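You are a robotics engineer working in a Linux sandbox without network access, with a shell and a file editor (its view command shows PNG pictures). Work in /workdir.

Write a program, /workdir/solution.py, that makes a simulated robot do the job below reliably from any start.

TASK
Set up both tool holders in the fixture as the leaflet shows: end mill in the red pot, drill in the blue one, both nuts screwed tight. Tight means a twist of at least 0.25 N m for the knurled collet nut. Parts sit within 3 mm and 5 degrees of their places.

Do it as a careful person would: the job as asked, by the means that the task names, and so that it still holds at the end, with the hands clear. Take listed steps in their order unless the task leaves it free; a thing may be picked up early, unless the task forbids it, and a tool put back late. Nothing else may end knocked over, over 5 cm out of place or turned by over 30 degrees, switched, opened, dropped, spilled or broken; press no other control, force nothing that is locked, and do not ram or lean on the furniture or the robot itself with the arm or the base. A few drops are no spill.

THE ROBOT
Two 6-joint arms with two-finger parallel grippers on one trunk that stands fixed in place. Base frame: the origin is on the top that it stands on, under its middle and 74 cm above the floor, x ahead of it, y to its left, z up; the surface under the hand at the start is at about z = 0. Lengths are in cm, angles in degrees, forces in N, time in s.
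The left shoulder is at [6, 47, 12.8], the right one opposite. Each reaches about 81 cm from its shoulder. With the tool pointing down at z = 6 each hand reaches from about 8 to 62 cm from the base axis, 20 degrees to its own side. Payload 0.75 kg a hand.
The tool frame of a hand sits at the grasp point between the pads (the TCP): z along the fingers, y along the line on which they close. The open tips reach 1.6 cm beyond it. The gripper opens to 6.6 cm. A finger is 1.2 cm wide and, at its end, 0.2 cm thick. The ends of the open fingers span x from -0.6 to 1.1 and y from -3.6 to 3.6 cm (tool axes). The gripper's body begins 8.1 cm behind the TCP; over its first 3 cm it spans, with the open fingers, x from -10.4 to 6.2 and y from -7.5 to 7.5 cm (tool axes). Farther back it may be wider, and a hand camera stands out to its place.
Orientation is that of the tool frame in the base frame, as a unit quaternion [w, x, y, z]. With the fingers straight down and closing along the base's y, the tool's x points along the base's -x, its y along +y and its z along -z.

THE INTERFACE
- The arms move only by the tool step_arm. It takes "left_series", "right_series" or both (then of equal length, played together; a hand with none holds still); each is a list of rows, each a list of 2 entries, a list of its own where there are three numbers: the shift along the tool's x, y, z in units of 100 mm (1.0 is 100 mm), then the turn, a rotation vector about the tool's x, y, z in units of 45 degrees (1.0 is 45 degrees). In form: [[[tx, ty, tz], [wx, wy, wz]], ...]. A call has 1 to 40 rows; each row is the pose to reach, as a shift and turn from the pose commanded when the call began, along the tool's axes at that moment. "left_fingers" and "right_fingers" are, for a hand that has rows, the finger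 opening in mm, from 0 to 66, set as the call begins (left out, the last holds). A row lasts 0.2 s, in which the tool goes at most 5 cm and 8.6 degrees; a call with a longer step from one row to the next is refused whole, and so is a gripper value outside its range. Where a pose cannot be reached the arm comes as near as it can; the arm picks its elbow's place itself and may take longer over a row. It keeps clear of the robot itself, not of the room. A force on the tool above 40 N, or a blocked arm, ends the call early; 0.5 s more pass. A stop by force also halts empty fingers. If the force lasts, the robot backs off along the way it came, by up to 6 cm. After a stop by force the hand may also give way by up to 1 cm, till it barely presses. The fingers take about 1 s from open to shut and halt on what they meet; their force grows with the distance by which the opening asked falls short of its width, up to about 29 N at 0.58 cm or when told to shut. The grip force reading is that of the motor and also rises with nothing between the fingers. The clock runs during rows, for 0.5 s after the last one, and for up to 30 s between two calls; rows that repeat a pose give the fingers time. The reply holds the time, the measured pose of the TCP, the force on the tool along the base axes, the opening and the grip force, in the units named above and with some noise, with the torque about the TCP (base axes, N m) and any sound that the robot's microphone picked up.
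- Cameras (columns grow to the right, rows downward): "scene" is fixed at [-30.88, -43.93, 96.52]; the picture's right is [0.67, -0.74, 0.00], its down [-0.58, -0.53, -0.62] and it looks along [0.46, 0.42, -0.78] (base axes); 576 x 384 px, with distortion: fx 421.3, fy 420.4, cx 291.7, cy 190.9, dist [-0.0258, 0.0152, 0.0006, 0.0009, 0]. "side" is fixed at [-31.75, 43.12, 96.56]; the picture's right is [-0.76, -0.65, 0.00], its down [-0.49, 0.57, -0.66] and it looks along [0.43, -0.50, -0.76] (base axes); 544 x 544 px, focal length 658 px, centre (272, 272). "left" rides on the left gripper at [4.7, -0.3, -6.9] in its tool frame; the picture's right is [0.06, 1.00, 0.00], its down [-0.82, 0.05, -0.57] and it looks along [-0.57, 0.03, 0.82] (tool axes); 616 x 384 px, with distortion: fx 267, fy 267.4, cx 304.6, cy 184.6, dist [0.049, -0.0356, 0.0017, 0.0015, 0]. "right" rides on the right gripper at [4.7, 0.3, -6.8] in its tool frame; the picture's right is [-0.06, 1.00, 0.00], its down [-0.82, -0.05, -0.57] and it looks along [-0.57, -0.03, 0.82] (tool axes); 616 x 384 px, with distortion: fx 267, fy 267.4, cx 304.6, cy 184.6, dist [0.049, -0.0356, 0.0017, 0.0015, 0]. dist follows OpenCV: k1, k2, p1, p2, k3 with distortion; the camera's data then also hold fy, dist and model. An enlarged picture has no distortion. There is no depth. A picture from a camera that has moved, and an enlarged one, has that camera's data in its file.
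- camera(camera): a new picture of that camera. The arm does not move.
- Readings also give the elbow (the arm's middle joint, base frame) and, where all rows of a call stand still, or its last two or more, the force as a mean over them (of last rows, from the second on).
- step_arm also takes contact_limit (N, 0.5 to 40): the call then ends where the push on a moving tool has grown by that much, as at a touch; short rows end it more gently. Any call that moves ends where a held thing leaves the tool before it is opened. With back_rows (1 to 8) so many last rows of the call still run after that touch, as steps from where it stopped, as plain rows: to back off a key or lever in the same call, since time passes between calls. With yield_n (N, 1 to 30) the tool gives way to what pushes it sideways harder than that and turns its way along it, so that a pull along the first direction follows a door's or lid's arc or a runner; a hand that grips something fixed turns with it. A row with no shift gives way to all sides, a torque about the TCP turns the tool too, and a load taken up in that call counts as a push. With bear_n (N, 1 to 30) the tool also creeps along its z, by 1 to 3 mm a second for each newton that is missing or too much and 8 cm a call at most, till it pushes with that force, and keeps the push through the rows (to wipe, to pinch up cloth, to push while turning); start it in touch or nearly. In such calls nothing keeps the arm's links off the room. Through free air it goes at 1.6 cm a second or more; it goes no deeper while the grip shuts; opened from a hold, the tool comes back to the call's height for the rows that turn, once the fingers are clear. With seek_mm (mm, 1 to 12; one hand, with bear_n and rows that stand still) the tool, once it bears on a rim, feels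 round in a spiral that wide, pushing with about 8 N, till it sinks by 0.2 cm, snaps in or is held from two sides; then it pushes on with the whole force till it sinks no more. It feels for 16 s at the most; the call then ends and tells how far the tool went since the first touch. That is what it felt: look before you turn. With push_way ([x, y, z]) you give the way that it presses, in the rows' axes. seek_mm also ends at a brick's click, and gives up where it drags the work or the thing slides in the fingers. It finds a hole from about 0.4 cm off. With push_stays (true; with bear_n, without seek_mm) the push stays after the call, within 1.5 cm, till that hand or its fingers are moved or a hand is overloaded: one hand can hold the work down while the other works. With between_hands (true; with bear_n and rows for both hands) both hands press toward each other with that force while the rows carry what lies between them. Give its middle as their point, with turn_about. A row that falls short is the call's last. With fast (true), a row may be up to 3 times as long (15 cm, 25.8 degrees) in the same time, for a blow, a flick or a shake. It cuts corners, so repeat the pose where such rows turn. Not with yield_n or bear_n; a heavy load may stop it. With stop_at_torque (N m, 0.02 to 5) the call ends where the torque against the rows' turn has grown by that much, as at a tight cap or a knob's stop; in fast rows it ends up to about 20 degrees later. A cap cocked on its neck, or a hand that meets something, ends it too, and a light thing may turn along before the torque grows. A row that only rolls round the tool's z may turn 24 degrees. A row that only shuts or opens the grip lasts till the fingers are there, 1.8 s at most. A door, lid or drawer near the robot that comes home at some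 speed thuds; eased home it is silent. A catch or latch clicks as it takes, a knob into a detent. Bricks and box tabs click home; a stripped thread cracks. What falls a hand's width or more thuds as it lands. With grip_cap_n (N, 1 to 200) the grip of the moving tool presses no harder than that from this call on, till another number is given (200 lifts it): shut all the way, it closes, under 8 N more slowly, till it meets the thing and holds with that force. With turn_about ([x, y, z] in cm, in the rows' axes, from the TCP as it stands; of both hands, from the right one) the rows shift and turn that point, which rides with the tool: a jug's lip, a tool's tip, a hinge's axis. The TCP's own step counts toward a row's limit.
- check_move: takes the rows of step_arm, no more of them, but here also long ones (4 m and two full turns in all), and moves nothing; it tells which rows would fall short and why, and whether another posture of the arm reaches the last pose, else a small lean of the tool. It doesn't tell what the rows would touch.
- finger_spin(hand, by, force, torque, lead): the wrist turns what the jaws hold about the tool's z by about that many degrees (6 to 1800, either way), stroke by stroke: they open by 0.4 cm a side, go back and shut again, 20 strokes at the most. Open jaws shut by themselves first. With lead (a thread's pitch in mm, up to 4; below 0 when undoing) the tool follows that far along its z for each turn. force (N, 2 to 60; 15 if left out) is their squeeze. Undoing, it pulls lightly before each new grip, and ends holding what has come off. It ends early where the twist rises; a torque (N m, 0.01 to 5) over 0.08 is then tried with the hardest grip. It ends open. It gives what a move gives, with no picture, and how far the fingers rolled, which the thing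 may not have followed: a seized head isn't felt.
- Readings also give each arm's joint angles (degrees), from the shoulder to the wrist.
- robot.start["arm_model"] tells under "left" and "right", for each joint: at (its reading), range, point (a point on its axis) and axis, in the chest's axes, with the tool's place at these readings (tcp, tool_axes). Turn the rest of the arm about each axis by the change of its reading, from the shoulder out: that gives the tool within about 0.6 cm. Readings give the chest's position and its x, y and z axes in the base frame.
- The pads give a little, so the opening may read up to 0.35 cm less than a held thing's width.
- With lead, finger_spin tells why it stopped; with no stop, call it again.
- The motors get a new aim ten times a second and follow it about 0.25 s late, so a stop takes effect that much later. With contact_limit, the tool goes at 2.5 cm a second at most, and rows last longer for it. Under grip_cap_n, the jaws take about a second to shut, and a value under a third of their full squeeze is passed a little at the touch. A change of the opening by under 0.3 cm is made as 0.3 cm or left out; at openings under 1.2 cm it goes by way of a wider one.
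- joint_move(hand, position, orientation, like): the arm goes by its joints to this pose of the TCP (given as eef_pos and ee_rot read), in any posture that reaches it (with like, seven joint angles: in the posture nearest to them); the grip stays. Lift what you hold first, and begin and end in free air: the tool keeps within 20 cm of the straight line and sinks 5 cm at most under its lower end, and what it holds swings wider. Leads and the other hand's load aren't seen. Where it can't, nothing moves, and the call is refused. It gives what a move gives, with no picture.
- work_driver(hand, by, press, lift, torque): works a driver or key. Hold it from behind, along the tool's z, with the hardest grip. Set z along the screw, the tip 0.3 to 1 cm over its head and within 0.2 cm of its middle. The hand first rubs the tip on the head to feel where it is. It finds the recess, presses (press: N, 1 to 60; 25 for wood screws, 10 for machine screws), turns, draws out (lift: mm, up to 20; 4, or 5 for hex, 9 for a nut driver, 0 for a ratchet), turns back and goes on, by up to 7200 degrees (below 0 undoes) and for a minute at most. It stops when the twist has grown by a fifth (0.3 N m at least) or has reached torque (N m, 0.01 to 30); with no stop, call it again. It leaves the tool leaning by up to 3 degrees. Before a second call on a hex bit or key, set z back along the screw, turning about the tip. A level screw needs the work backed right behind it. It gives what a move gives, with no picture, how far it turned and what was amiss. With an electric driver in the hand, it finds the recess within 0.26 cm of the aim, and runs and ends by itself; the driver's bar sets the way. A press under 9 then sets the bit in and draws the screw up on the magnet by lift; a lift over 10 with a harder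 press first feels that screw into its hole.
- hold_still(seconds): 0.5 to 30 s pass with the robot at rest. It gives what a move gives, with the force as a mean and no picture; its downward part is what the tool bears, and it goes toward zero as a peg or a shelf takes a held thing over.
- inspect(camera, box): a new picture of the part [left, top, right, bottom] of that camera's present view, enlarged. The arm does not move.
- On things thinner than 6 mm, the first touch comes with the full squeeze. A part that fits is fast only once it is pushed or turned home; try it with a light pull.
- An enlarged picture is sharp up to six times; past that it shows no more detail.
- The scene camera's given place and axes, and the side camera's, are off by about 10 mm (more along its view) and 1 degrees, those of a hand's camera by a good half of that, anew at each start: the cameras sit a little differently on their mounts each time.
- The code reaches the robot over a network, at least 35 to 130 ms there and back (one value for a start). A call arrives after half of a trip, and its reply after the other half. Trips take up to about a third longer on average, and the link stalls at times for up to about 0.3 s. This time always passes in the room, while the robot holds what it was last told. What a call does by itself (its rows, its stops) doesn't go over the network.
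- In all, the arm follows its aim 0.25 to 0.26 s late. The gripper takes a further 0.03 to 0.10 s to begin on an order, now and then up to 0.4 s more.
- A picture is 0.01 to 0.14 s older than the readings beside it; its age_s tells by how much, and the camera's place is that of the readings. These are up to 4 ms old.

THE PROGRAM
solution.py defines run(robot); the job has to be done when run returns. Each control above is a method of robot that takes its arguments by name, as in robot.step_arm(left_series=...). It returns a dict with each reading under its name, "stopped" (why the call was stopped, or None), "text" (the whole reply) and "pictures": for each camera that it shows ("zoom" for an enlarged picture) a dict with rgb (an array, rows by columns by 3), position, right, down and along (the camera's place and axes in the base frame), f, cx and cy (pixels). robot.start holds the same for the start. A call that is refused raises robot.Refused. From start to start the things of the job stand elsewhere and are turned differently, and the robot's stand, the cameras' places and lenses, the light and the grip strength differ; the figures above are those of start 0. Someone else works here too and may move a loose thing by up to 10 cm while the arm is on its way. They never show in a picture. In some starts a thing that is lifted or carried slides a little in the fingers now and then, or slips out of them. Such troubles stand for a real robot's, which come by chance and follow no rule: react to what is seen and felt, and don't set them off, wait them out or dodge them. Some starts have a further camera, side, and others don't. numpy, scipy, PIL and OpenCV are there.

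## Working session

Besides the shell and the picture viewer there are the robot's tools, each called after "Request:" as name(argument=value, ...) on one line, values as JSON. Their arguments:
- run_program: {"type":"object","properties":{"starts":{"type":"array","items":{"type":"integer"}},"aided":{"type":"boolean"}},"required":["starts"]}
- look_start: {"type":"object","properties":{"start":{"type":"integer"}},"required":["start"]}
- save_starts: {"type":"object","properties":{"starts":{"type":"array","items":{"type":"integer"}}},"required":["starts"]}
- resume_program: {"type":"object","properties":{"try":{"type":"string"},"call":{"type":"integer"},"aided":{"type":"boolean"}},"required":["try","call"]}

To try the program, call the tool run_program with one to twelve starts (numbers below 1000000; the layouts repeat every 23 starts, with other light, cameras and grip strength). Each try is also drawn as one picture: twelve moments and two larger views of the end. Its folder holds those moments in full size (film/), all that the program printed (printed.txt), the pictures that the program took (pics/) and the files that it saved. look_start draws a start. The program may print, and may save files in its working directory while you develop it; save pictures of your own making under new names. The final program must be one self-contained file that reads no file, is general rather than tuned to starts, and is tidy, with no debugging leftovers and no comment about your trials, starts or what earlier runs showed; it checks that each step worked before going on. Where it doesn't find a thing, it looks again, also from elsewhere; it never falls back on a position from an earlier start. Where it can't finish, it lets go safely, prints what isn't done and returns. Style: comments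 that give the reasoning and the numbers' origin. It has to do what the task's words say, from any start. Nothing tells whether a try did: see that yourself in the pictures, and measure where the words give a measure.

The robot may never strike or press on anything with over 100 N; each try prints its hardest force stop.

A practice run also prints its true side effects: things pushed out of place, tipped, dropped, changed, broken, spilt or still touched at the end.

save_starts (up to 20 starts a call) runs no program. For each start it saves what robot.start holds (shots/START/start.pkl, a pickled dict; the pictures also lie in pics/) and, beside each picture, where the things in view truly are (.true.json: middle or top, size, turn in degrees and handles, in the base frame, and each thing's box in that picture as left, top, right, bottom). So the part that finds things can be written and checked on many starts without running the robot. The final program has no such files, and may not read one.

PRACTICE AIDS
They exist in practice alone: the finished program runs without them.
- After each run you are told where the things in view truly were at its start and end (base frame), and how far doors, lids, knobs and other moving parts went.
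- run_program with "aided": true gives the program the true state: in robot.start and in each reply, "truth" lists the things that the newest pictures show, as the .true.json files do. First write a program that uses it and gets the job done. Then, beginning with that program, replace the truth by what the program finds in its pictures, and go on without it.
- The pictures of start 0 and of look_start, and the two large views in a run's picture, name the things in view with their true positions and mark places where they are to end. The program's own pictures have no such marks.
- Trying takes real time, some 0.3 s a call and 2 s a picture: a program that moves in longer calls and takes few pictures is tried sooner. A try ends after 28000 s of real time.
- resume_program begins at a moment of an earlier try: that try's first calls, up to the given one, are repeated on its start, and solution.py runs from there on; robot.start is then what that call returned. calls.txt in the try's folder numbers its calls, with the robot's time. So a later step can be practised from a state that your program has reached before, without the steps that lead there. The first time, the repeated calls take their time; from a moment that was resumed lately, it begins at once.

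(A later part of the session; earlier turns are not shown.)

```bash
cd /workdir && cat src/40_arm.py
```

```text
# ---------------------------------------------------------------------------------------------
# The arms. Lengths, ranges and joint order are those of robot.start["arm_model"].
# Joints: waist, shoulder, elbow, forearm roll, wrist pitch, wrist roll.
# ---------------------------------------------------------------------------------------------

UPPER_ARM, FOREARM, HAND = np.array([5.955, 0, 30]), 30.0, 20.0
JOINT_AXES = (2, 1, 1, 2, 1, 2)
LINKS = pose([(0, 0, 0), (0, 0, 0), UPPER_ARM, (0, 0, FOREARM), (0, 0, 0), (0, 0, 0)])
# The ranges, less 4 degrees so that an aim may lead the joint. The elbow, straight at 11
# degrees, is kept bent.
LOWEST = np.array([-171, -100, 24, -171, -101, -171]) * DEG
HIGHEST = np.array([171, 66, 174, 171, 122, 171]) * DEG
WIDE_OPEN = 6.6


def link_frames(q):
    """The frames of the six links and of the tool, seen from the shoulder."""
    frames, T = [], np.eye(4)
    for j, axis in enumerate(JOINT_AXES):
        a, b = (axis + 1) % 3, (axis + 2) % 3
        link = np.tile(LINKS[j], q.shape[:-1] + (1, 1))
        link[..., a, a] = link[..., b, b] = np.cos(q[..., j])
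        link[..., b, a] = np.sin(q[..., j])
        link[..., a, b] = -link[..., b, a]
        T = T @ link
        frames.append(T)
    return np.stack(frames + [T @ pose(HAND * Z)], -3)


def joint_angles(T):
    """Joints for tool poses seen from the shoulder, elbow up and wrist bent down; nan if too far."""
    wrist = T[..., :3, 3] - HAND * T[..., :3, 2]
    out, far = np.hypot(wrist[..., 0], wrist[..., 1]), np.linalg.norm(wrist, axis=-1)
    length, bend = np.linalg.norm(UPPER_ARM), np.arctan2(UPPER_ARM[0], UPPER_ARM[2])
    cosine = (far ** 2 + length ** 2 - FOREARM ** 2) / (2 * far * length)
    upper = np.arctan2(out, wrist[..., 2]) - np.arccos(np.clip(cosine, -1, 1))
    fore = np.arctan2(out - length * np.sin(upper), wrist[..., 2] - length * np.cos(upper))
    M = inverse(spin(Z, heading(wrist)) @ spin(Y, fore)) @ T
    q = np.stack([heading(wrist), upper - bend, fore - upper + bend, heading(M[..., :2, 2]),
                  np.arccos(np.clip(M[..., 2, 2], -1, 1)), np.arctan2(M[..., 2, 1], -M[..., 2, 0])], -1)
    return np.where(np.abs(cosine)[..., None] < 1, q, np.nan)


def jacobian(frames):
    """Twist of the tool (shift of the TCP, turn) per radian of each joint, one joint a row."""
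    axes = np.stack([frames[..., j, :3, axis] for j, axis in enumerate(JOINT_AXES)], -2)
    return np.concatenate([np.cross(axes, frames[..., 6:, :3, 3] - frames[..., :6, :3, 3]), axes], -1)


def gravity_torques(q, load):
    """N m on each joint. Link masses (kg) are rough; the calibration scales what they cause."""
    frames = link_frames(q)
    axes, torques = jacobian(frames)[..., 3:], 0
    for link, middle, mass in ((1, (3, 0, 21), 0.8), (2, (0, 0, 16), 0.75), (5, (-1, 0, 10), 0.8),
                               (5, (0, 0, HAND), load)):
        lever = place(frames[..., link, :, :], middle)[..., None, :] - frames[..., :6, :3, 3]
        arm = (np.cross(Z, lever) * axes).sum(-1) * (np.arange(6) <= link)
        torques = torques + 0.098 * np.asarray(mass)[..., None] * arm
    return torques


def told_camera(picture):
    axes = np.array([picture[axis] for axis in ('right', 'down', 'along')]).T
    return pose(picture['position'], Rotation.from_matrix(axes).as_rotvec())


def balls(points, radius):
    points = np.asarray(points, float).reshape(-1, 3)
    return np.c_[points, np.full(len(points), radius)]


@lru_cache(maxsize=32)
def body_balls(opening):
    """Balls (x, y, z, radius) that cover the upper arm, the forearm and the hand, by frame."""
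    upper = np.vstack([balls(grid((0,), (0,), (14, 18, 22, 26)), 2.2),
                       balls(grid((0, 3, 6), (-1.8, 1.8), (30,)), 2.2)])
    fore = balls(grid((0,), (0,), np.linspace(2, 30, 8)), 4)
    fingers = []
    for back in (0, 0.4, 0.8, 1.3, 1.9, 2.6, 3.4, 4.3, 5.3, 6.4, 7.5, 8.7):
        low, high = finger_corners(back)[[0, 3]]
        counts = np.ceil((high - low)[:2] / (0.5 + 0.15 * back)).astype(int) + 1
        section = grid(*map(np.linspace, low[:2], high[:2], counts), low[2:])
        fingers.append(section[((section == low) | (section == high))[:, :2].any(1)])
    fingers = np.vstack(fingers) + (0, opening / 2, 0)
    # The body is the box that the robot's description gives; then the wrist motor and the camera.
    body = grid(np.linspace(-9.2, 5, 9), np.linspace(-6.3, 6.3, 8), (-9.3, -11.5))
    hand = [balls([fingers, fingers * (1, -1, 1)], 0), balls(body, 1.2),
            balls(grid((-4, 0), (-2, 2), (-15, -19)), 4), balls(grid((5.4,), (-1, 1), (-7.9,)), 2.3)]
    return {1: upper, 2: fore, 6: np.vstack(hand)}


class Arm:
    """One arm: what it reads, where it truly is, and how to make it go where it should.

    q always means joint readings. The readings are off by degrees, so true poses come from a
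    model with joint offsets, give under load, and shifts of the foot and of the camera, which is
    fitted anew whenever the hand's camera sees the fixture."""

    # Expected sizes of the model's terms: offsets, give per N m, foot twist, camera twist.
    SPREAD = np.r_[[4 * DEG] * 6, np.array([0.01, 0.15, 0.2, 1, 1, 0.01]) * DEG,
                   [0.8] * 3, [0.7 * DEG] * 3, [0.04] * 3, [0.2 * DEG] * 3]

    def __init__(self, robot, side):
        self.robot, self.side = robot, side
        self.sign = 1 if side == 'left' else -1
        self.shoulder = pose((6, 47 * self.sign, 12.8))
        self.terms, self.sightings, self.load = np.zeros(24), [], 0.0
        self.read(robot.start)
        self.lose_aim()
        picture = robot.start['pictures'][side]
        self.told_mount = inverse(self.nominal(self.q)) @ told_camera(picture)
        self.seat = self.mount = self.told_mount
        self.table_colour = table_colour(colour_features(picture['rgb']), np.array([-0.27, -0.09, 4.4]))
        self.first_view = View(picture, self)

    def nominal(self, q):
        return self.shoulder @ link_frames(q)[..., 6, :, :]

    def read(self, reply):
        """Take the readings. Joints and tool pose are both rounded, so they are averaged."""
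        self.reply = reply
        q = np.delete(reply[self.side + '_joint angles'], 2) * DEG
        q *= np.where([1, 0, 0, 1, 0, 1], -self.sign, 1)
        frames = self.shoulder @ link_frames(q)
        turn = Rotation.from_quat(np.roll(reply[self.side + '_ee_rot'], -1))
        miss = np.r_[reply[self.side + '_eef_pos'] - frames[6, :3, 3],
                     (turn * Rotation.from_matrix(frames[6, :3, :3]).inv()).as_rotvec()]
        scale = 0.03 * DEG / np.r_[[0.01] * 3, [0.04 * DEG] * 3]
        J = jacobian(frames) * scale
        self.q = q + np.linalg.solve(J @ J.T + np.eye(6), J @ (miss * scale))
        self.opening = reply[self.side + '_grip_width']
        self.squeeze = reply[self.side + '_grasp_force']

    # -- where the arm truly is ---------------------------------------------------------------

    def frames_at(self, q, load, terms=None):
        terms = self.terms if terms is None else terms
        true = q + terms[..., :6] + terms[..., 6:12] * gravity_torques(q, load)
        return (self.shoulder @ twist(terms[..., 12:18]))[..., None, :, :] @ link_frames(true)

    def tool_at(self, q, load):
        return self.frames_at(q, load)[..., 6, :, :]

    @property
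    def tool(self):
        return self.tool_at(self.q, self.load)

    def solve(self, T):
        """The readings at which the tool truly is at T; nan where it cannot get there."""
        true = joint_angles(inverse(self.shoulder @ twist(self.terms[12:18])) @ T)
        q = true - self.terms[:6]
        for _ in range(2):
            q = true - self.terms[:6] - self.terms[6:12] * gravity_torques(q, self.load)
        # A nearly straight wrist would make the two roll joints whirl, so that is ruled out too.
        good = ((q > LOWEST) & (q < HIGHEST)).all(-1) & (q[..., 4] > 14 * DEG)
        return np.where(good[..., None], q, np.nan)

    def look(self, box=None):
        if box is None:
            reply = self.robot.camera(camera=self.side)
        else:
            reply = self.robot.inspect(camera=self.side, box=box)
        picture = reply['pictures'][self.side if box is None else 'zoom']
        # The joints creep a little at rest; the picture's own data say where they are now.
        self.q = joint_angles(inverse(self.shoulder) @ told_camera(picture) @ inverse(self.told_mount))
        return View(picture, self)

    def find_mount(self, view):
        """Find where the camera sits on the hand, from the fingers in its picture."""
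        edges, best = FingerEdges(view.opening), None
        # The mount is off by up to 1.5 cm, or 50 px, so the fit begins from the best of many shifts.
        shifts = grid(*[np.linspace(-1.6, 1.6, 17)] * 3)
        local = place(inverse(self.mount) @ pose(shifts), edges.rows[::3, :3])
        uv = view.project(local)
        along = view.project(local + 0.01 * rotate(inverse(self.mount), edges.rows[::3, 3:])) - uv
        u, v = np.moveaxis(np.clip(uv + 0.5, 0, view.size - 1).astype(int), -1, 0)
        distance = view.edge_distance[np.round(heading(along) / np.pi * 8).astype(int) % 8, v, u]
        for shift in shifts[np.argsort(np.minimum(distance, 8).mean(1, dtype=float))[:6]]:
            fit = Fit(edges, view.tool @ pose(shift), [view], None,
                      np.diag([0.5] * 3 + [0.4 * DEG] * 3), reaches=(8, 5, 3, 2, 2))
            best = fit if best is None or fit.support > best.support else best
        if best.support > 0.7:
            self.seat = self.mount = inverse(best.T) @ view.T
            view.place()
        return best.support > 0.7

    def misfits(self, terms, stands):
        """For rows of model terms and fixture poses: the sightings' errors, in standard deviations.

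        The model misses by about 0.5 mm and 0.15 degrees, but alike at like postures; so the
        newest sighting is trusted most, and the model is exact where the hand is now."""
        q, load, seen, covariance = map(np.array, zip(*self.sightings))
        apart = np.minimum(np.abs(q - q[-1]).max(1) / (20 * DEG), 1)
        apart[:-1] = np.maximum(apart[:-1], 0.4)
        miss = (0.1 + apart)[:, None] * np.r_[[0.05] * 3, [0.15 * DEG] * 3]
        whiten = np.linalg.inv(np.linalg.cholesky(covariance + miss[..., None] ** 2 * np.eye(6)))
        cameras = self.frames_at(q, load, terms)[..., 6, :, :] @ self.seat @ twist(terms[..., 18:])
        errors = (whiten @ untwist(inverse(cameras) @ stands @ inverse(seen))[..., None])[..., 0]
        # A sighting that is over 5 deviations off is probably wrong, and counts for less.
        return (errors / np.sqrt(1 + (errors[0] ** 2).sum(1) / 25)[:, None]).reshape(len(terms), -1)

    def add_sighting(self, view, fit):
        """Note the fixture's pose in the camera's frame, with the covariance of a twist there."""
        lever = place(inverse(view.T), place(fit.T, FIXTURE.middle))
        R = view.T[:3, :3].T
        A = np.block([[R, np.cross(lever, R.T).T], [np.zeros((3, 3)), R]])
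        covariance = A @ np.linalg.inv(fit.weight + np.eye(6) * 1e-2) @ A.T
        self.sightings.append((view.q, view.load, inverse(view.T) @ fit.T, covariance))

    # -- moving -------------------------------------------------------------------------------

    def lead(self, q, way):
        """How far the aims must lead the joints to drag them to q, each going its way (+1, -1).

        Measured with small steps: the soft servos sag with the torque on them, and friction,
        which grows with that torque, holds a joint till the aim is some tenths of a degree away."""
        torque = gravity_torques(q, self.load)
        sag = torque * (0, 0.2, 0.08, 0.4, 0.3, 0)
        band = np.array([0.16, 0.52, 0.1, 0.12, 0.19, 0.21]) + np.abs(torque) * (0, 0.09, 0.1, 0.09, 0, 0)
        return (way * band - sag) * DEG

    def lose_aim(self):
        """After a stop the robot's own aim is unknown; begin again from the likeliest."""
        self.way, self.moves = np.zeros(6), 0
        self.aim = self.q + self.lead(self.q, self.way)

    def send(self, aims, opening=None, **options):
        """Play joint aims as rows. True unless the robot stopped early."""
        for first in range(0, len(aims), 40):
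            chunk = aims[first:first + 40]
            steps = untwist(inverse(self.nominal(self.aim)) @ self.nominal(chunk))
            rows = (steps / np.repeat([10, 45 * DEG], 3)).reshape(-1, 2, 3).tolist()
            options[self.side + '_series'] = rows
            if opening is not None:
                options[self.side + '_fingers'] = float(np.clip(opening, 0, WIDE_OPEN) * 10)
            self.read(self.robot.step_arm(**options))
            if self.reply['stopped'] or 'out of reach' in self.reply['text']:
                self.lose_aim()
                return False
            self.aim = chunk[-1]
        return True

    def follow(self, path, speed=20.0, free=True, turning=None, **options):
        """Go through the joint waypoints at up to speed cm/s and turning degrees/s. Rows count from
        the robot's own aim, which is never told: after a free move, the readings correct it."""
        path, aims, moved = np.vstack([self.q, path]), [self.aim], np.zeros(6, bool)
        # In fine work, a joint that goes on as it last went keeps the lead that it has now.
        onward = self.way * (not free)
        extra = self.aim - self.q - self.lead(self.q, self.way)
        for a, b in zip(path, path[1:]):
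            moving = np.abs(b - a) > 0.02 * DEG
            self.way, moved = np.where(moving, np.sign(b - a), self.way), moved | moving
            leg = np.linspace(a, b, 2 + int(np.abs(b - a).max() / (2 * DEG)))
            aims += list(np.where(moved, leg + self.lead(leg, self.way) + extra * (self.way == onward), self.aim))
        aims = np.array(aims)
        poses = self.nominal(aims)
        steps = untwist(inverse(poses[:-1]) @ poses[1:])
        # A row lasts 0.2 s and may turn 8.6 degrees; slow moves turn more slowly too.
        turning = turning or min(37.5, 7.5 + 2.5 * speed)
        cost = np.maximum(np.linalg.norm(steps[:, :3], axis=1) / (0.2 * speed),
                          np.linalg.norm(steps[:, 3:], axis=1) / (0.2 * turning * DEG))
        cost = np.r_[0, np.cumsum(cost + 1e-9)]
        # Easing in and out keeps the soft arm and what hangs in the fingers from swinging.
        count = int(np.ceil(cost[-1])) + 2
        pace = np.minimum(np.minimum(np.arange(count), np.arange(count)[::-1]) + 1, 3) / 3
        times = np.r_[np.cumsum(pace) / pace.sum(), 1] * cost[-1]
        done = self.send(np.array([np.interp(times, cost, joint) for joint in aims.T]).T, **options)
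        if done and free:
            self.moves += 1
            self.aim = self.aim - moved * (path[-1] - self.q) / min(self.moves + 0.1, 3)
        return done

    def line(self, goal, start=None):
        """Joint waypoints along which the tool goes straight to the goal; nan where it cannot."""
        start = self.tool if start is None else start
        step = untwist(inverse(start) @ goal)
        count = 1 + int(max(np.linalg.norm(step[:3]) / 1.0, np.linalg.norm(step[3:]) / (4 * DEG)))
        return self.solve(start @ twist(np.linspace(0, 1, count + 1)[1:, None] * step))

    def slack(self, way):
        """How far the aims have to go, each its way, before the joints begin to follow."""
        return np.maximum(way * (self.q + self.lead(self.q, way) - self.aim), 0.1 * DEG) * (way * self.way < way ** 2)

    def nudge(self, by):
        """Move the joints a little. The slack is only roughly known, so each nudge takes up half."""
        before, way = self.q, np.sign(by)
        done = self.send(np.tile(self.aim + by + way * self.slack(way) / 2, (2, 1)))
        self.way = np.where(way == 0, self.way, way * (way * (self.q - before) > 0.04 * DEG))
        return done

    def settle(self, point, target, tolerance, upward=0.4):
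        """Bring a point that rides with the tool to the target. Returns the miss that is left.

        A joint that is moved lands about 0.06 degrees off, and farther if it has slack to take up;
        so the set of joints is chosen that leaves the least miss with that counted in. A miss in
        height counts by the factor upward, and a degree of tilt counts as 0.7 mm."""
        weights = np.array([1, 1, upward, 4, 4, 4])
        for _ in range(10):
            frames = self.frames_at(self.q, self.load)
            miss = np.r_[target - place(frames[6], point), 0, 0, 0] * weights
            if not tolerance < np.linalg.norm(miss) < 1.0:
                break
            frames[6] = frames[6] @ pose(point)
            options = []
            for chosen in list(product((0, 1), repeat=6))[1:]:
                J = jacobian(frames) * np.outer(chosen, weights)
                by = np.linalg.solve(J @ J.T + np.eye(6), J @ miss)
                scatter = 0.06 * DEG + 0.2 * self.slack(np.sign(by))
                options.append((((by @ J - miss) ** 2).sum() + ((J * scatter[:, None]) ** 2).sum(), by))
            if not self.nudge(min(options, key=lambda option: option[0])[1]):
                break
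        return np.linalg.norm((target - place(self.tool, point)) * weights[:3])

    def carry(self, mass):
        """With another load, the joints no longer stand at the edge of their slack."""
        self.load, self.way = mass, np.zeros(6)

    def fingers(self, opening, force=200):
        """Open to that many cm, or shut (0) with at most that many N."""
        return self.send(np.array([self.aim]), opening, grip_cap_n=force)

    def roll(self, angle, step=20 * DEG, wait=0, **options):
        """Turn the last joint alone, clockwise from behind, by at most step in each row. The first
        rows wait for the fingers. Returns the twist in N m that the hand then holds against."""
        turns = np.linspace(0, angle, 1 + int(np.ceil(abs(angle) / step)))
        self.way[5] = np.sign(angle)
        self.send(self.aim + np.outer(np.pad(turns, (wait, 2), 'edge'), np.eye(6)[5]), **options)
        return -self.tool[:3, 2] @ self.reply[self.side + '_moment']

    def gaps(self, qs, things, opening=None, carried=None):
        """The arm's least gaps from the table, from itself and from each thing: a row for each,
        with a column for each of the postures qs.

        carried are more balls, in the tool's frame. The upper arm stands on the arm's own foot."""
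        frames = self.frames_at(qs, self.load)
        body = dict(body_balls(round(self.opening if opening is None else opening, 1)))
        if carried is not None:
            body[6] = np.vstack([body[6], carried])
        points = np.concatenate([place(frames[:, link], b[:, :3]) for link, b in body.items()], 1)
        radii = np.concatenate([b[:, 3] for b in body.values()])
        # The robot refuses to bring a hand within about 6 cm of its own upper arm's axis.
        hand = place(inverse(frames[:, 1]) @ frames[:, 6], body[6][:, :3])
        own = np.linalg.norm(hand - np.clip(hand[..., 2:], 0, 30) * Z, axis=-1) - body[6][:, 3] - 6
        rows = [thing.gap(points.reshape(-1, 3)).reshape(len(qs), -1) - radii - thing.berth for thing in things]
        return np.array([row.min(1) for row in [points[..., 2] - radii, own] + rows])

    def clearance(self, qs, things, opening=None, carried=None):
        return self.gaps(qs, things, opening, carried).min(0)


def calibrate(arms, fixture, free):
    """Fit the arms' models to their sightings, and with free also the fixture's place."""
    spread = np.r_[np.tile(Arm.SPREAD, len(arms)), np.array([10, 10, 1]) * (1 if free else 1e-6)]
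    x = np.r_[np.concatenate([arm.terms for arm in arms]), 0, 0, 0] / spread
    trials = 1e-4 * np.vstack([0 * x, np.eye(len(x))])[:, None]

    def unpack(x):
        values = x * spread
        stand = fixture.T @ pose(values[..., -3:] * (1, 1, 0), values[..., -3:] * Z)
        return np.split(values[..., :-3], len(arms), -1), stand

    for _ in range(4):
        terms, stands = unpack(x + trials)
        errors = np.hstack([arm.misfits(own, stands) for arm, own in zip(arms, terms)])
        J = (errors[1:] - errors[0]) / 1e-4
        x = x - np.linalg.solve(J @ J.T + np.eye(len(x)), J @ errors[0] + x)
    terms, fixture.T = unpack(x)
    for arm, own in zip(arms, terms):
        arm.terms, arm.mount = own, arm.seat @ twist(own[18:])
```

```bash
cd /workdir && cat src/50_bench.py
```

```text
# ---------------------------------------------------------------------------------------------
# The bench: what is known of it, getting about over it, and finding things on it.
# ---------------------------------------------------------------------------------------------

class Stuck(Exception):
    """A step could not be done this time."""


class Unseen(Stuck):
    """There is no place to take a picture from."""


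class Unanchored(Stuck):
    """A picture that should show the fixture does not."""


class Lost(Stuck):
    """A thing was looked for all over the bench in vain."""


def area(xs, ys, step):
    return grid(np.arange(*xs, step), np.arange(*ys, step))


# How far a guess may be off (shift, turn): for what stands flat, and for what may lean or lie.
FLAT = np.diag([1, 1, 0.02, 0.002, 0.002, 0.12])
LOOSE = np.diag([0.6, 0.6, 0.5, 0.15, 0.15, 0.15])
SMALL = np.diag([0.4, 0.4, 0.2, 0.05, 0.05, 0.15])

# To find a thing: its solid, the paint that tells it from others, its rests (on the table, on the
# board, in the board's holes or in the stand), the spots to try first, and how coarse these are.
Kind = namedtuple('Kind', 'solid mark rests home spread')
LEFT_SIDE, RIGHT_SIDE = area((-10, 42), (-2, 44), 1.0), area((-2, 36), (-42, -8), 0.5)
TABLE_TOP = area((-21, 57), (-64, 57), 0.5)
KINDS = {
    'leaflet': Kind(LEAFLET, 'paper', resting(LEAFLET, [13.3], yaws=36), area((32, 54), (-28, 16), 2), FLAT),
    'board': Kind(BOARD, 'cream', resting(BOARD, [1.18], yaws=24)[:12], area((0, 36), (-42, -8), 1.5), FLAT),
    'stand': Kind(STAND, 'cream', resting(STAND, [4.41], yaws=24)[:12], area((-4, 38), (0, 38), 1.5), FLAT),
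}
for colour, coat in (('blue', 'gold'), ('red', 'violet')):
    collet, cutter = COLLETS[colour], CUTTERS[colour]
    KINDS[colour, 'holder'] = Kind(HOLDER, None, np.concatenate(
        [resting(HOLDER, [6.45, 8], [0, 180]), resting(HOLDER, [2.2], [78, 95], 24),
         resting(HOLDER, [3.2], [65, 90, 115], 24)]), LEFT_SIDE, LOOSE)
    KINDS[colour, 'collet'] = Kind(collet, colour, np.concatenate(
        [resting(collet, [1.7, 2.5, 3.8], [0, 180]), resting(collet, [1.15, 3.25], [83], 12)]), RIGHT_SIDE, SMALL)
    KINDS[colour, 'cutter'] = Kind(cutter, coat, np.concatenate(
        [resting(cutter, [4.9], [0, 180]), resting(cutter, [0.5, 2.6], [90], 24),
         resting(cutter, [1.6], [65, 115], 24)]), RIGHT_SIDE, SMALL)
    KINDS[colour, 'nut'] = Kind(NUT, 'black', np.concatenate(
        [resting(NUT, [1.2, 3.3]), resting(NUT, [2.1, 4.1], [90], 8)]), RIGHT_SIDE, SMALL)

# Until it is found, the leaflet may be anywhere at the back. Parts may be moved at any time, so
# the hands travel above a standing holder's height on the left and a cutter's on the right.
UNSEEN_LEAFLET = Thing(Solid([block('other', (28, 58), (-42, 28), (0, 27.5))]))
LITTER = [Thing(Solid([block('other', (-14, 42), ys, (-20, top))]))
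          for ys, top in (((-4, 44), 13.5), ((-44, 0), 9))]


def tool_attitude(arm, point, tilt=0.0, lean=0.0, roll=0.0):
    """The tool pointing down over a point, tilted outward, leant sideways and rolled."""
    bearing = heading(point - arm.shoulder[:3, 3])
    return spin(Z, bearing) @ spin(Y, np.pi - tilt) @ spin(X, lean) @ spin(Z, roll)


def effort(a, b):
    """Roughly the seconds that a move from the joints a to b takes."""
    return (np.abs(b - a) * (3.0, 3.0, 2.5, 1.6, 1.6, 1.6)).max(-1)


def duration(path):
    return effort(path[:-1], path[1:]).sum()


def join_trees(trees, clear):
    """Grow two lists of paths, each from one end of a move, toward random postures till they meet."""
    ends = np.array([tree[0][0] for tree in trees])
    low = np.maximum(ends.min(0) - np.array([20, 25, 40, 40, 40, 60]) * DEG, LOWEST)
    high = np.minimum(ends.max(0) + np.array([20, 25, 40, 40, 40, 60]) * DEG, HIGHEST)
    low[4] = max(low[4], 15 * DEG)

    def nearest(tree, q):
        return tree[effort(np.array([path[-1] for path in tree]), q).argmin()]

    for turn in range(600):
        target = RNG.uniform(low, high)
        branch = nearest(trees[turn % 2], target)
        q = branch[-1] + (target - branch[-1]) * min(1, 0.7 / effort(branch[-1], target))
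        if clear(branch[-1], q):
            trees[turn % 2].append(branch + [q])
            a, b = (nearest(tree, q) for tree in trees)
            if clear(a[-1], b[-1]):
                return np.array(a + b[::-1])
    return None


def shortened(path, clear):
    """The path with random corners cut."""
    for _ in range(30):
        i, j = np.sort(RNG.integers(len(path) - 1, size=2))
        a, b = (path[k] + RNG.choice([0, 0.5, 1]) * (path[k + 1] - path[k]) for k in (i, j))
        cut = np.vstack([path[:i + 1], a, b, path[j + 1:]])
        if duration(cut) < duration(path) - 0.05 and clear(a, b):
            path = cut[np.r_[True, effort(cut[:-1], cut[1:]) > 1e-9]]
    return path


def at_rest(name, T):
    """A small part that is nearly upright is exactly so, on the table, in the board or on it."""
    if name[1] not in BOARD_PLACES or T[2, 2] < np.cos(12 * DEG):
        return T
    middle, floors = place(T, KINDS[name].solid.middle), np.array([0, 0.8, 2.08])
    floor = floors[np.abs(floors - T[2, 3]).argmin()]
    return pose((middle[0], middle[1], floor)) if abs(floor - T[2, 3]) < 0.5 else T


class Bench:
    """things are the places of all that is found, views the pictures that still hold good,
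    and held is the name of what is in a hand, with its pose in the tool's frame."""

    def __init__(self, robot):
        self.left, self.right = Arm(robot, 'left'), Arm(robot, 'right')
        self.things, self.views, self.held, self.active = {}, [], {}, self.left

    def known(self, *but):
        return [thing for name, thing in self.things.items() if name not in but] + ROOM

    def obstacles(self, *but):
        return self.known(*but, *self.held) + ([] if 'leaflet' in self.things else [UNSEEN_LEAFLET])

    def cargo(self):
        """Small balls all over what is held, in the tool's frame."""
        for name, grip in self.held.items():
            return balls(place(grip, KINDS[name].solid.skin), 0.3)
        return None

    # -- getting about ------------------------------------------------------------------------

    def route(self, arm, goal, margin=2.0):
        """Joint waypoints to the goal that keep the margin, or None.

        The margin allows for the sag and lag of a moving arm. Over an end that is itself nearer
        to something, the path need only not come nearer still."""
        ends = np.array([arm.q, goal])
        tools = arm.tool_at(ends, arm.load)
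        rules = [(things, cargo, slope, arm.clearance(ends, things, carried=cargo) - 0.3)
                 for things, cargo, slope in ((LITTER, None, 1.0), (self.obstacles(), self.cargo(), 0.15))]

        def clear(a, b):
            qs = np.linspace(a, b, 3 + int(effort(a, b) / 0.1))
            away = np.linalg.norm(arm.tool_at(qs, arm.load)[:, None, :2, 3] - tools[:, :2, 3], axis=2)
            return all((arm.clearance(qs[k::3], things, carried=cargo)
                        >= np.minimum(margin, (gaps + slope * away[k::3]).min(1))).all()
                       for k in range(3) for things, cargo, slope, gaps in rules)

        # Mostly it is enough to rise at the one end and come down at the other.
        trees = []
        for end, tool in zip(ends, tools):
            rises = arm.solve(pose(np.outer((3, 6, 10, 15, 20), Z)) @ tool)
            trees.append([[end]] + [[end, q] for q in rises if np.isfinite(q).all() and clear(end, q)])
        paths = [np.array(a + b[::-1]) for a, b in product(*trees)]
        for path, (a, b) in sorted(zip(paths, product(*trees)), key=lambda item: duration(item[0])):
            if clear(a[-1], b[-1]):
                return path[1:]
        path = join_trees(trees, clear)
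        return None if path is None else shortened(path, clear)[1:]

    def move(self, arm, path, speed, **options):
        if path is None or not np.isfinite(path).all():
            raise Stuck(f'no clear way for the {arm.side} arm')
        if not arm.follow(path, speed, **options):
            raise Stuck(f'the {arm.side} arm was stopped ({arm.reply["stopped"] or "out of reach"})')

    def travel(self, arm, goal, speed=20.0, **options):
        path = self.route(arm, goal)
        self.move(arm, self.route(arm, goal, margin=1.0) if path is None else path, speed, **options)

    def park(self, arm):
        """High at the arm's own side, where it is in nobody's way."""
        goal = np.array([-5 * arm.sign, 0, 75, 0, 105, 0]) * DEG
        if effort(arm.q, goal) > 0.2:
            self.travel(arm, goal)

    def use(self, arm):
        """Only one arm is over the bench at a time."""
        self.park(self.left if arm is self.right else self.right)
        self.active = arm
        return arm

    def arm_for(self, point):
        """The arm on that point's side. The middle of the bench is as good for either."""
        return self.use(self.active if abs(point[1] + 3) < 11 else self.left if point[1] > 0 else self.right)

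    # -- looking ------------------------------------------------------------------------------

    def sees(self, view, camera, points, but=()):
        """Which points a hand's camera at this pose would show, its fingers as in the view."""
        seen = view.shows(place(inverse(camera), points))
        for thing in self.known(*but, *self.held):
            seen[seen] = ~thing.hides(camera[:3, 3], points[seen])
        return seen

    def look_at(self, arm, points, distance, earlier=(), but=(), slant=0.0):
        """Take a picture of the points, as near and as slanted as asked if there is room for that."""
        for scale, least in ((1, slant), (1.25, slant / 2), (1.6, 0)):
            for q in self.viewpoints(arm, points, distance * scale, earlier, but, least):
                path = self.route(arm, q)
                if path is not None:
                    self.move(arm, path, 20, opening=None if self.held else WIDE_OPEN)
                    return self.look(arm)
        raise Unseen(f'no place for the {arm.side} hand to look from')

    def viewpoints(self, arm, points, distance, earlier, but, slant):
        """The best few postures in which the camera shows the points, and from another side than
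        in the earlier views. slant is the least angle of the line of sight from the vertical."""
        need, before = np.ones(len(points)), []
        for view in earlier:
            rays = points - view.eye
            seen = self.sees(view, view.T, points, but) & (np.linalg.norm(rays, axis=1) < 1.6 * distance)
            need = need * np.where(seen, 0.45, 1)
            before.append((seen, rays))
        count = 800
        aims = points[RNG.choice(len(points), count, p=need / need.sum())]
        aims = (aims + np.average(points, 0, need)) / 2
        attitudes = RNG.uniform(-1, 1, (3, count)) * [[50], [35], [140]] * DEG
        cameras = tool_attitude(arm, aims, *attitudes) @ arm.mount
        # The upper middle of the picture, 15 degrees off the camera's axis, is clear of the fingers.
        sight = rotate(cameras, [(0, -0.26, 0.97)])[:, 0]
        cameras[:, :3, 3] = aims - sight * distance * RNG.uniform(0.9, 1.35, (count, 1))
        qs = arm.solve(cameras @ inverse(arm.mount))
        slants = angle_between(sight, -Z)
        good = np.flatnonzero(np.isfinite(qs[:, 0]) & (slants >= slant) & (slants < 60 * DEG))
        if len(good):
            good = good[arm.clearance(qs[good], self.obstacles() + LITTER, WIDE_OPEN, self.cargo()) > 2.0][:80]
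        merit = np.zeros(len(good))
        for i, k in enumerate(good):
            rays = points - cameras[k, :3, 3]
            worth = need * self.sees(arm.first_view, cameras[k], points, but)
            worth *= np.minimum(1, 1.2 * distance / np.linalg.norm(rays, axis=1)) ** 2
            for seen, old in before:
                worth *= np.where(seen, np.minimum(1, 0.2 + angle_between(rays, old) / (35 * DEG)), 1)
            merit[i] = worth.sum() / (6 + effort(arm.q, qs[k]))
        return qs[good[np.argsort(-merit)[:min(3, (merit > 0).sum())]]]

    def look_over(self, arm, name, earlier=(), slant=0.0):
        """Take a close picture of a thing whose place is known."""
        thing = self.things[name]
        axis = np.outer(np.linspace(0, thing.solid.high[2], 30), Z)
        points = place(thing.T, np.vstack([some(thing.solid.creases[:, :3], 100), axis]))
        points = points[np.min([other.gap(points) for other in self.known(name)], 0) > 0.1]
        return self.look_at(arm, some(points, 40), 18 + thing.solid.radius, earlier, [name], slant)

    def look(self, arm):
        """Take a picture; where it shows the fixture, that sharpens the arm's calibration."""
        view = arm.look()
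        for name, grip in self.held.items():
            self.things[name].T = view.tool @ grip
        fit = self.sight_fixture(view)
        view.anchored = fit is not None
        if view.anchored:
            flat = pose(place(fit.T, 6 * Z) * (1, 1, 0), heading(fit.T[:3, 0]) * Z)
            fixture = self.things.setdefault('fixture', Thing(FIXTURE, flat))
            # The fixture stands loose. After eight sightings an arm is true to 2 mm from near by,
            # and to a degree more from afar. If the plate's ends are off by more, it has moved.
            off = np.linalg.norm(place(flat - fixture.T, np.outer((-10, 10), X)), axis=1).max()
            far = max(np.linalg.norm(view.eye - fixture.middle) - 18, 0)
            if len(arm.sightings) >= 4 and off > max(0.35, 2.35 - len(arm.sightings) / 4) + 0.025 * far:
                self.shift_fixture(flat)
            arm.add_sighting(view, fit)
            # Once other things are placed by it, the fixture's place is no longer open to change.
            free = len(self.things) == 1
            arms = [one for one in (self.left, self.right) if one.sightings] if free else [arm]
            calibrate(arms, fixture, free)
            view.place()
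        self.views = self.views[-13:] + [view]
        return view

    def with_fixture_at(self, T):
        """The things as they would be if the fixture had gone to T with all that is in its pots."""
        things, before = dict(self.things), self.things['fixture'].T
        for name, thing in self.things.items():
            if (np.abs(place(inverse(before), thing.middle)[:2]) < (7.6, 3.1)).all() and name not in self.held:
                things[name] = Thing(thing.solid, T @ inverse(before) @ thing.T)
        return things

    def shift_fixture(self, T):
        """Move the fixture to T, and rewrite the sightings as if it had always been there."""
        change = inverse(self.things['fixture'].T) @ T
        for arm in (self.left, self.right):
            arm.sightings = [(q, load, seen @ change, spread) for q, load, seen, spread in arm.sightings]
        for name, thing in self.with_fixture_at(T).items():
            self.things[name].T = thing.T

    def sight_fixture(self, view):
        """The fixture's fit in a view, or None. It is sought where it was, near there, and all over."""
        def fit_at(T, *how):
            things = self.with_fixture_at(T) if self.things else {}
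            return Fit(FIXTURE, T, [view], [thing for name, thing in things.items() if name != 'fixture'] + ROOM, *how)

        last, calibrated = self.things.get('fixture'), len(view.arm.sightings) >= 3
        if calibrated:
            fit = fit_at(last.T, LOOSE / 3)
            if fit.count < 60 or fit.support > 0.62:
                return fit if fit.count >= 60 else None
            view.expect([TABLE] + self.known('fixture'))
            fit = fit_at(polish(FIXTURE, last.T[None], [view], FLAT / 2)[0], LOOSE / 3)
            if fit.count >= 80 and fit.support > 0.68:
                return fit
        # An uncalibrated hand may point 10 degrees off: 7 cm sideways and 3 cm in height at the table.
        view.expect([TABLE] + ROOM + [self.things[name] for name in self.held])
        rests = resting(FIXTURE, FIXTURE.middle[2] + np.array([0] if calibrated else [-3, 0, 3]), yaws=20)
        if last is not None:
            rests = rests[angle_between(rests[:, :3, 0], last.T[:3, 0]) < 45 * DEG]
        found = search(FIXTURE, rests, area((0, 34), (-26, 16), 1.5), [view], LOOSE * 1.5)
        fits = [fit_at(T, LOOSE * 2, (8, 6, 4, 3, 2, 2)) for T in found]
        # True fits score 1.3 to 1.8 in edges and colours together, chance fits under 1.1.
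        scores = [(fit.support + view.rate(FIXTURE, fit.T[None])[0]) * (fit.count > 250 and fit.support > 0.62)
                  for fit in fits]
        return fits[np.argmax(scores)] if max(scores, default=0) > 1.25 else None

    def look_at_fixture(self, arm, earlier):
        if 'fixture' in self.things:
            points = place(self.things['fixture'].T, some(FIXTURE.creases[:, :3], 50))
        else:
            points = np.insert(area((6, 28), (-16, 6), 4), 2, 4, axis=1)
        return self.look_at(arm, points, 32, earlier, ['fixture'], 15 * DEG)

    def get_bearings(self, arm):
        """Find the camera's mount and the fixture, and calibrate the arm on four sightings."""
        mounted, views = arm.find_mount(arm.first_view), []
        for _ in range(10):
            views.append(self.look_at_fixture(arm, views))
            if not mounted:
                arm.sightings.clear()
                mounted = arm.find_mount(views[-1])
            if len(arm.sightings) >= 4:
                return
        raise Stuck(f'the {arm.side} hand cannot make out its fingers and the fixture')

    # -- finding ------------------------------------------------------------------------------

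    def candidates(self, name, views, last, spots):
        """Poses for a thing, the likeliest first: near its last one, at its places on the board,
        caught on top of a pot or of what stands in it, and only then at any of the spots."""
        solid, _, rests, _, spread = KINDS[name]
        guesses = [] if last is None else [last.T]
        if name[1] in BOARD_PLACES and 'board' in self.things:
            guesses += list(self.things['board'].T @ pose(BOARD_PLACES[name[1]]))
        polished = [polish(solid, T[None], views, spread * 0.6) for T in guesses]
        if last is not None:
            perches = self.things['fixture'].T @ pose(grid(list(POT_X.values()), (0,), (11 if solid is HOLDER else 16,)))
            polished += [anyhow(solid, T @ pose(-solid.middle), views, 1.3) for T in perches]
        yield from (T for T, score in sorted(polished, key=lambda item: -item[1]) if score > 0)
        yield from search(solid, rests, spots, views, spread, 4)

    def spot(self, name, spots, last=None, doubted=()):
        """Search the views for a thing. Its pose and True if two near views from different sides
        show it; else the pose that is most worth a closer look, or None, and False."""
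        solid, mark, _, _, spread = KINDS[name]
        views, others, hopes = self.views, self.known(name), [(0, None)]
        for view in views:
            view.place()
            view.expect([TABLE] + others)
        for T in self.candidates(name, views, last, spots) if views else ():
            middle = place(T, solid.middle)
            if any(twin.solid is solid and np.linalg.norm(middle - twin.middle) < 2.5 for twin in others):
                continue
            scores, poses = map(np.array, zip(*[view.witness(solid, T) for view in views]))
            # The right part agrees by 0.4 or more in a near view, a wrong one by -0.4 or less.
            share = agreement(solid, poses, views, mark)
            # From beyond 35 cm a small part is only a dozen pixels wide.
            rays = np.array([view.eye for view in views]) - middle
            votes = np.flatnonzero((scores > 0.25) & (np.linalg.norm(rays, axis=1) < 32 + 2 * solid.radius))
            if share > 0.1 and len(votes) > 1 and angle_between(rays[votes, None], rays[votes]).max() > 25 * DEG:
                near = [views[k] for k in votes[np.argsort(np.linalg.norm(rays[votes], axis=1))]]
                if not isinstance(name, str):
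                    near = near[:4]
                    T = tumble(solid, T, near, others, spread)
                supports = [Fit(solid, view.witness(solid, T)[1], [view], others, spread / 2).support for view in near]
                # A holder that is fitted wrongly may still have half of its edges supported.
                if np.mean(supports) > (0.57 if solid is HOLDER else 0.45) and sunk(solid, T) < 0.9:
                    return at_rest(name, Fit(solid, T, near, others, spread / 2).T), True
            doubts = sum(np.linalg.norm(middle - point) < 1.5 for point in doubted)
            if share > -0.3 and scores.max() > 0.25 and doubts < 4:
                hopes.append(((scores.max() + share + 0.3) / (1 + doubts / 2), T))
        return max(hopes, key=lambda hope: hope[0])[1], False

    def find(self, name):
        """Look about till a thing is found: round where it last was, then on its own side of the
        bench, then all over. Where it seems to be gets a closer look, four at most for one place."""
        kind, last, doubted = KINDS[name], self.things.pop(name, None), []
        regions = [kind.home] * 6
        if last is not None:
            regions = [TABLE_TOP[np.linalg.norm(TABLE_TOP - last.middle[:2], axis=1) < 16]] * 3 + regions[3:]
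        if not isinstance(name, str):
            left, front = TABLE_TOP[:, 1] > 0, TABLE_TOP[:, 0] > 15
            regions += [TABLE_TOP[part] for part in (left & front, left & ~front, ~left & ~front, ~left & front)
                        for _ in range(3)]
        for region in regions:
            points = np.insert(some(region, 120), 2, 2, axis=1)
            for glance in range(4):
                T, sure = self.spot(name, region, last, doubted)
                if sure:
                    self.things[name] = Thing(kind.solid, T)
                    return
                if T is None or glance == 3:
                    break
                doubted.append(place(T, kind.solid.middle))
                self.glance(place(T, some(kind.solid.creases[:, :3], 120)), 18 + kind.solid.radius, 25 * DEG)
            self.glance(points, 32, 0)
        raise Lost(f'the {describe(name)} is not to be seen')

    def glance(self, points, distance, slant):
        """Look at the points from a new side, if a hand can get to see them at all."""
        with suppress(Unseen):
            self.look_at(self.arm_for(points.mean(0)), points, distance, self.views, slant=slant)


def describe(name):
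    if isinstance(name, str):
        return name
    colour, part = name
    return {'red': 'end mill', 'blue': 'drill'}[colour] if part == 'cutter' else f'{part} for the {colour} pot'
```

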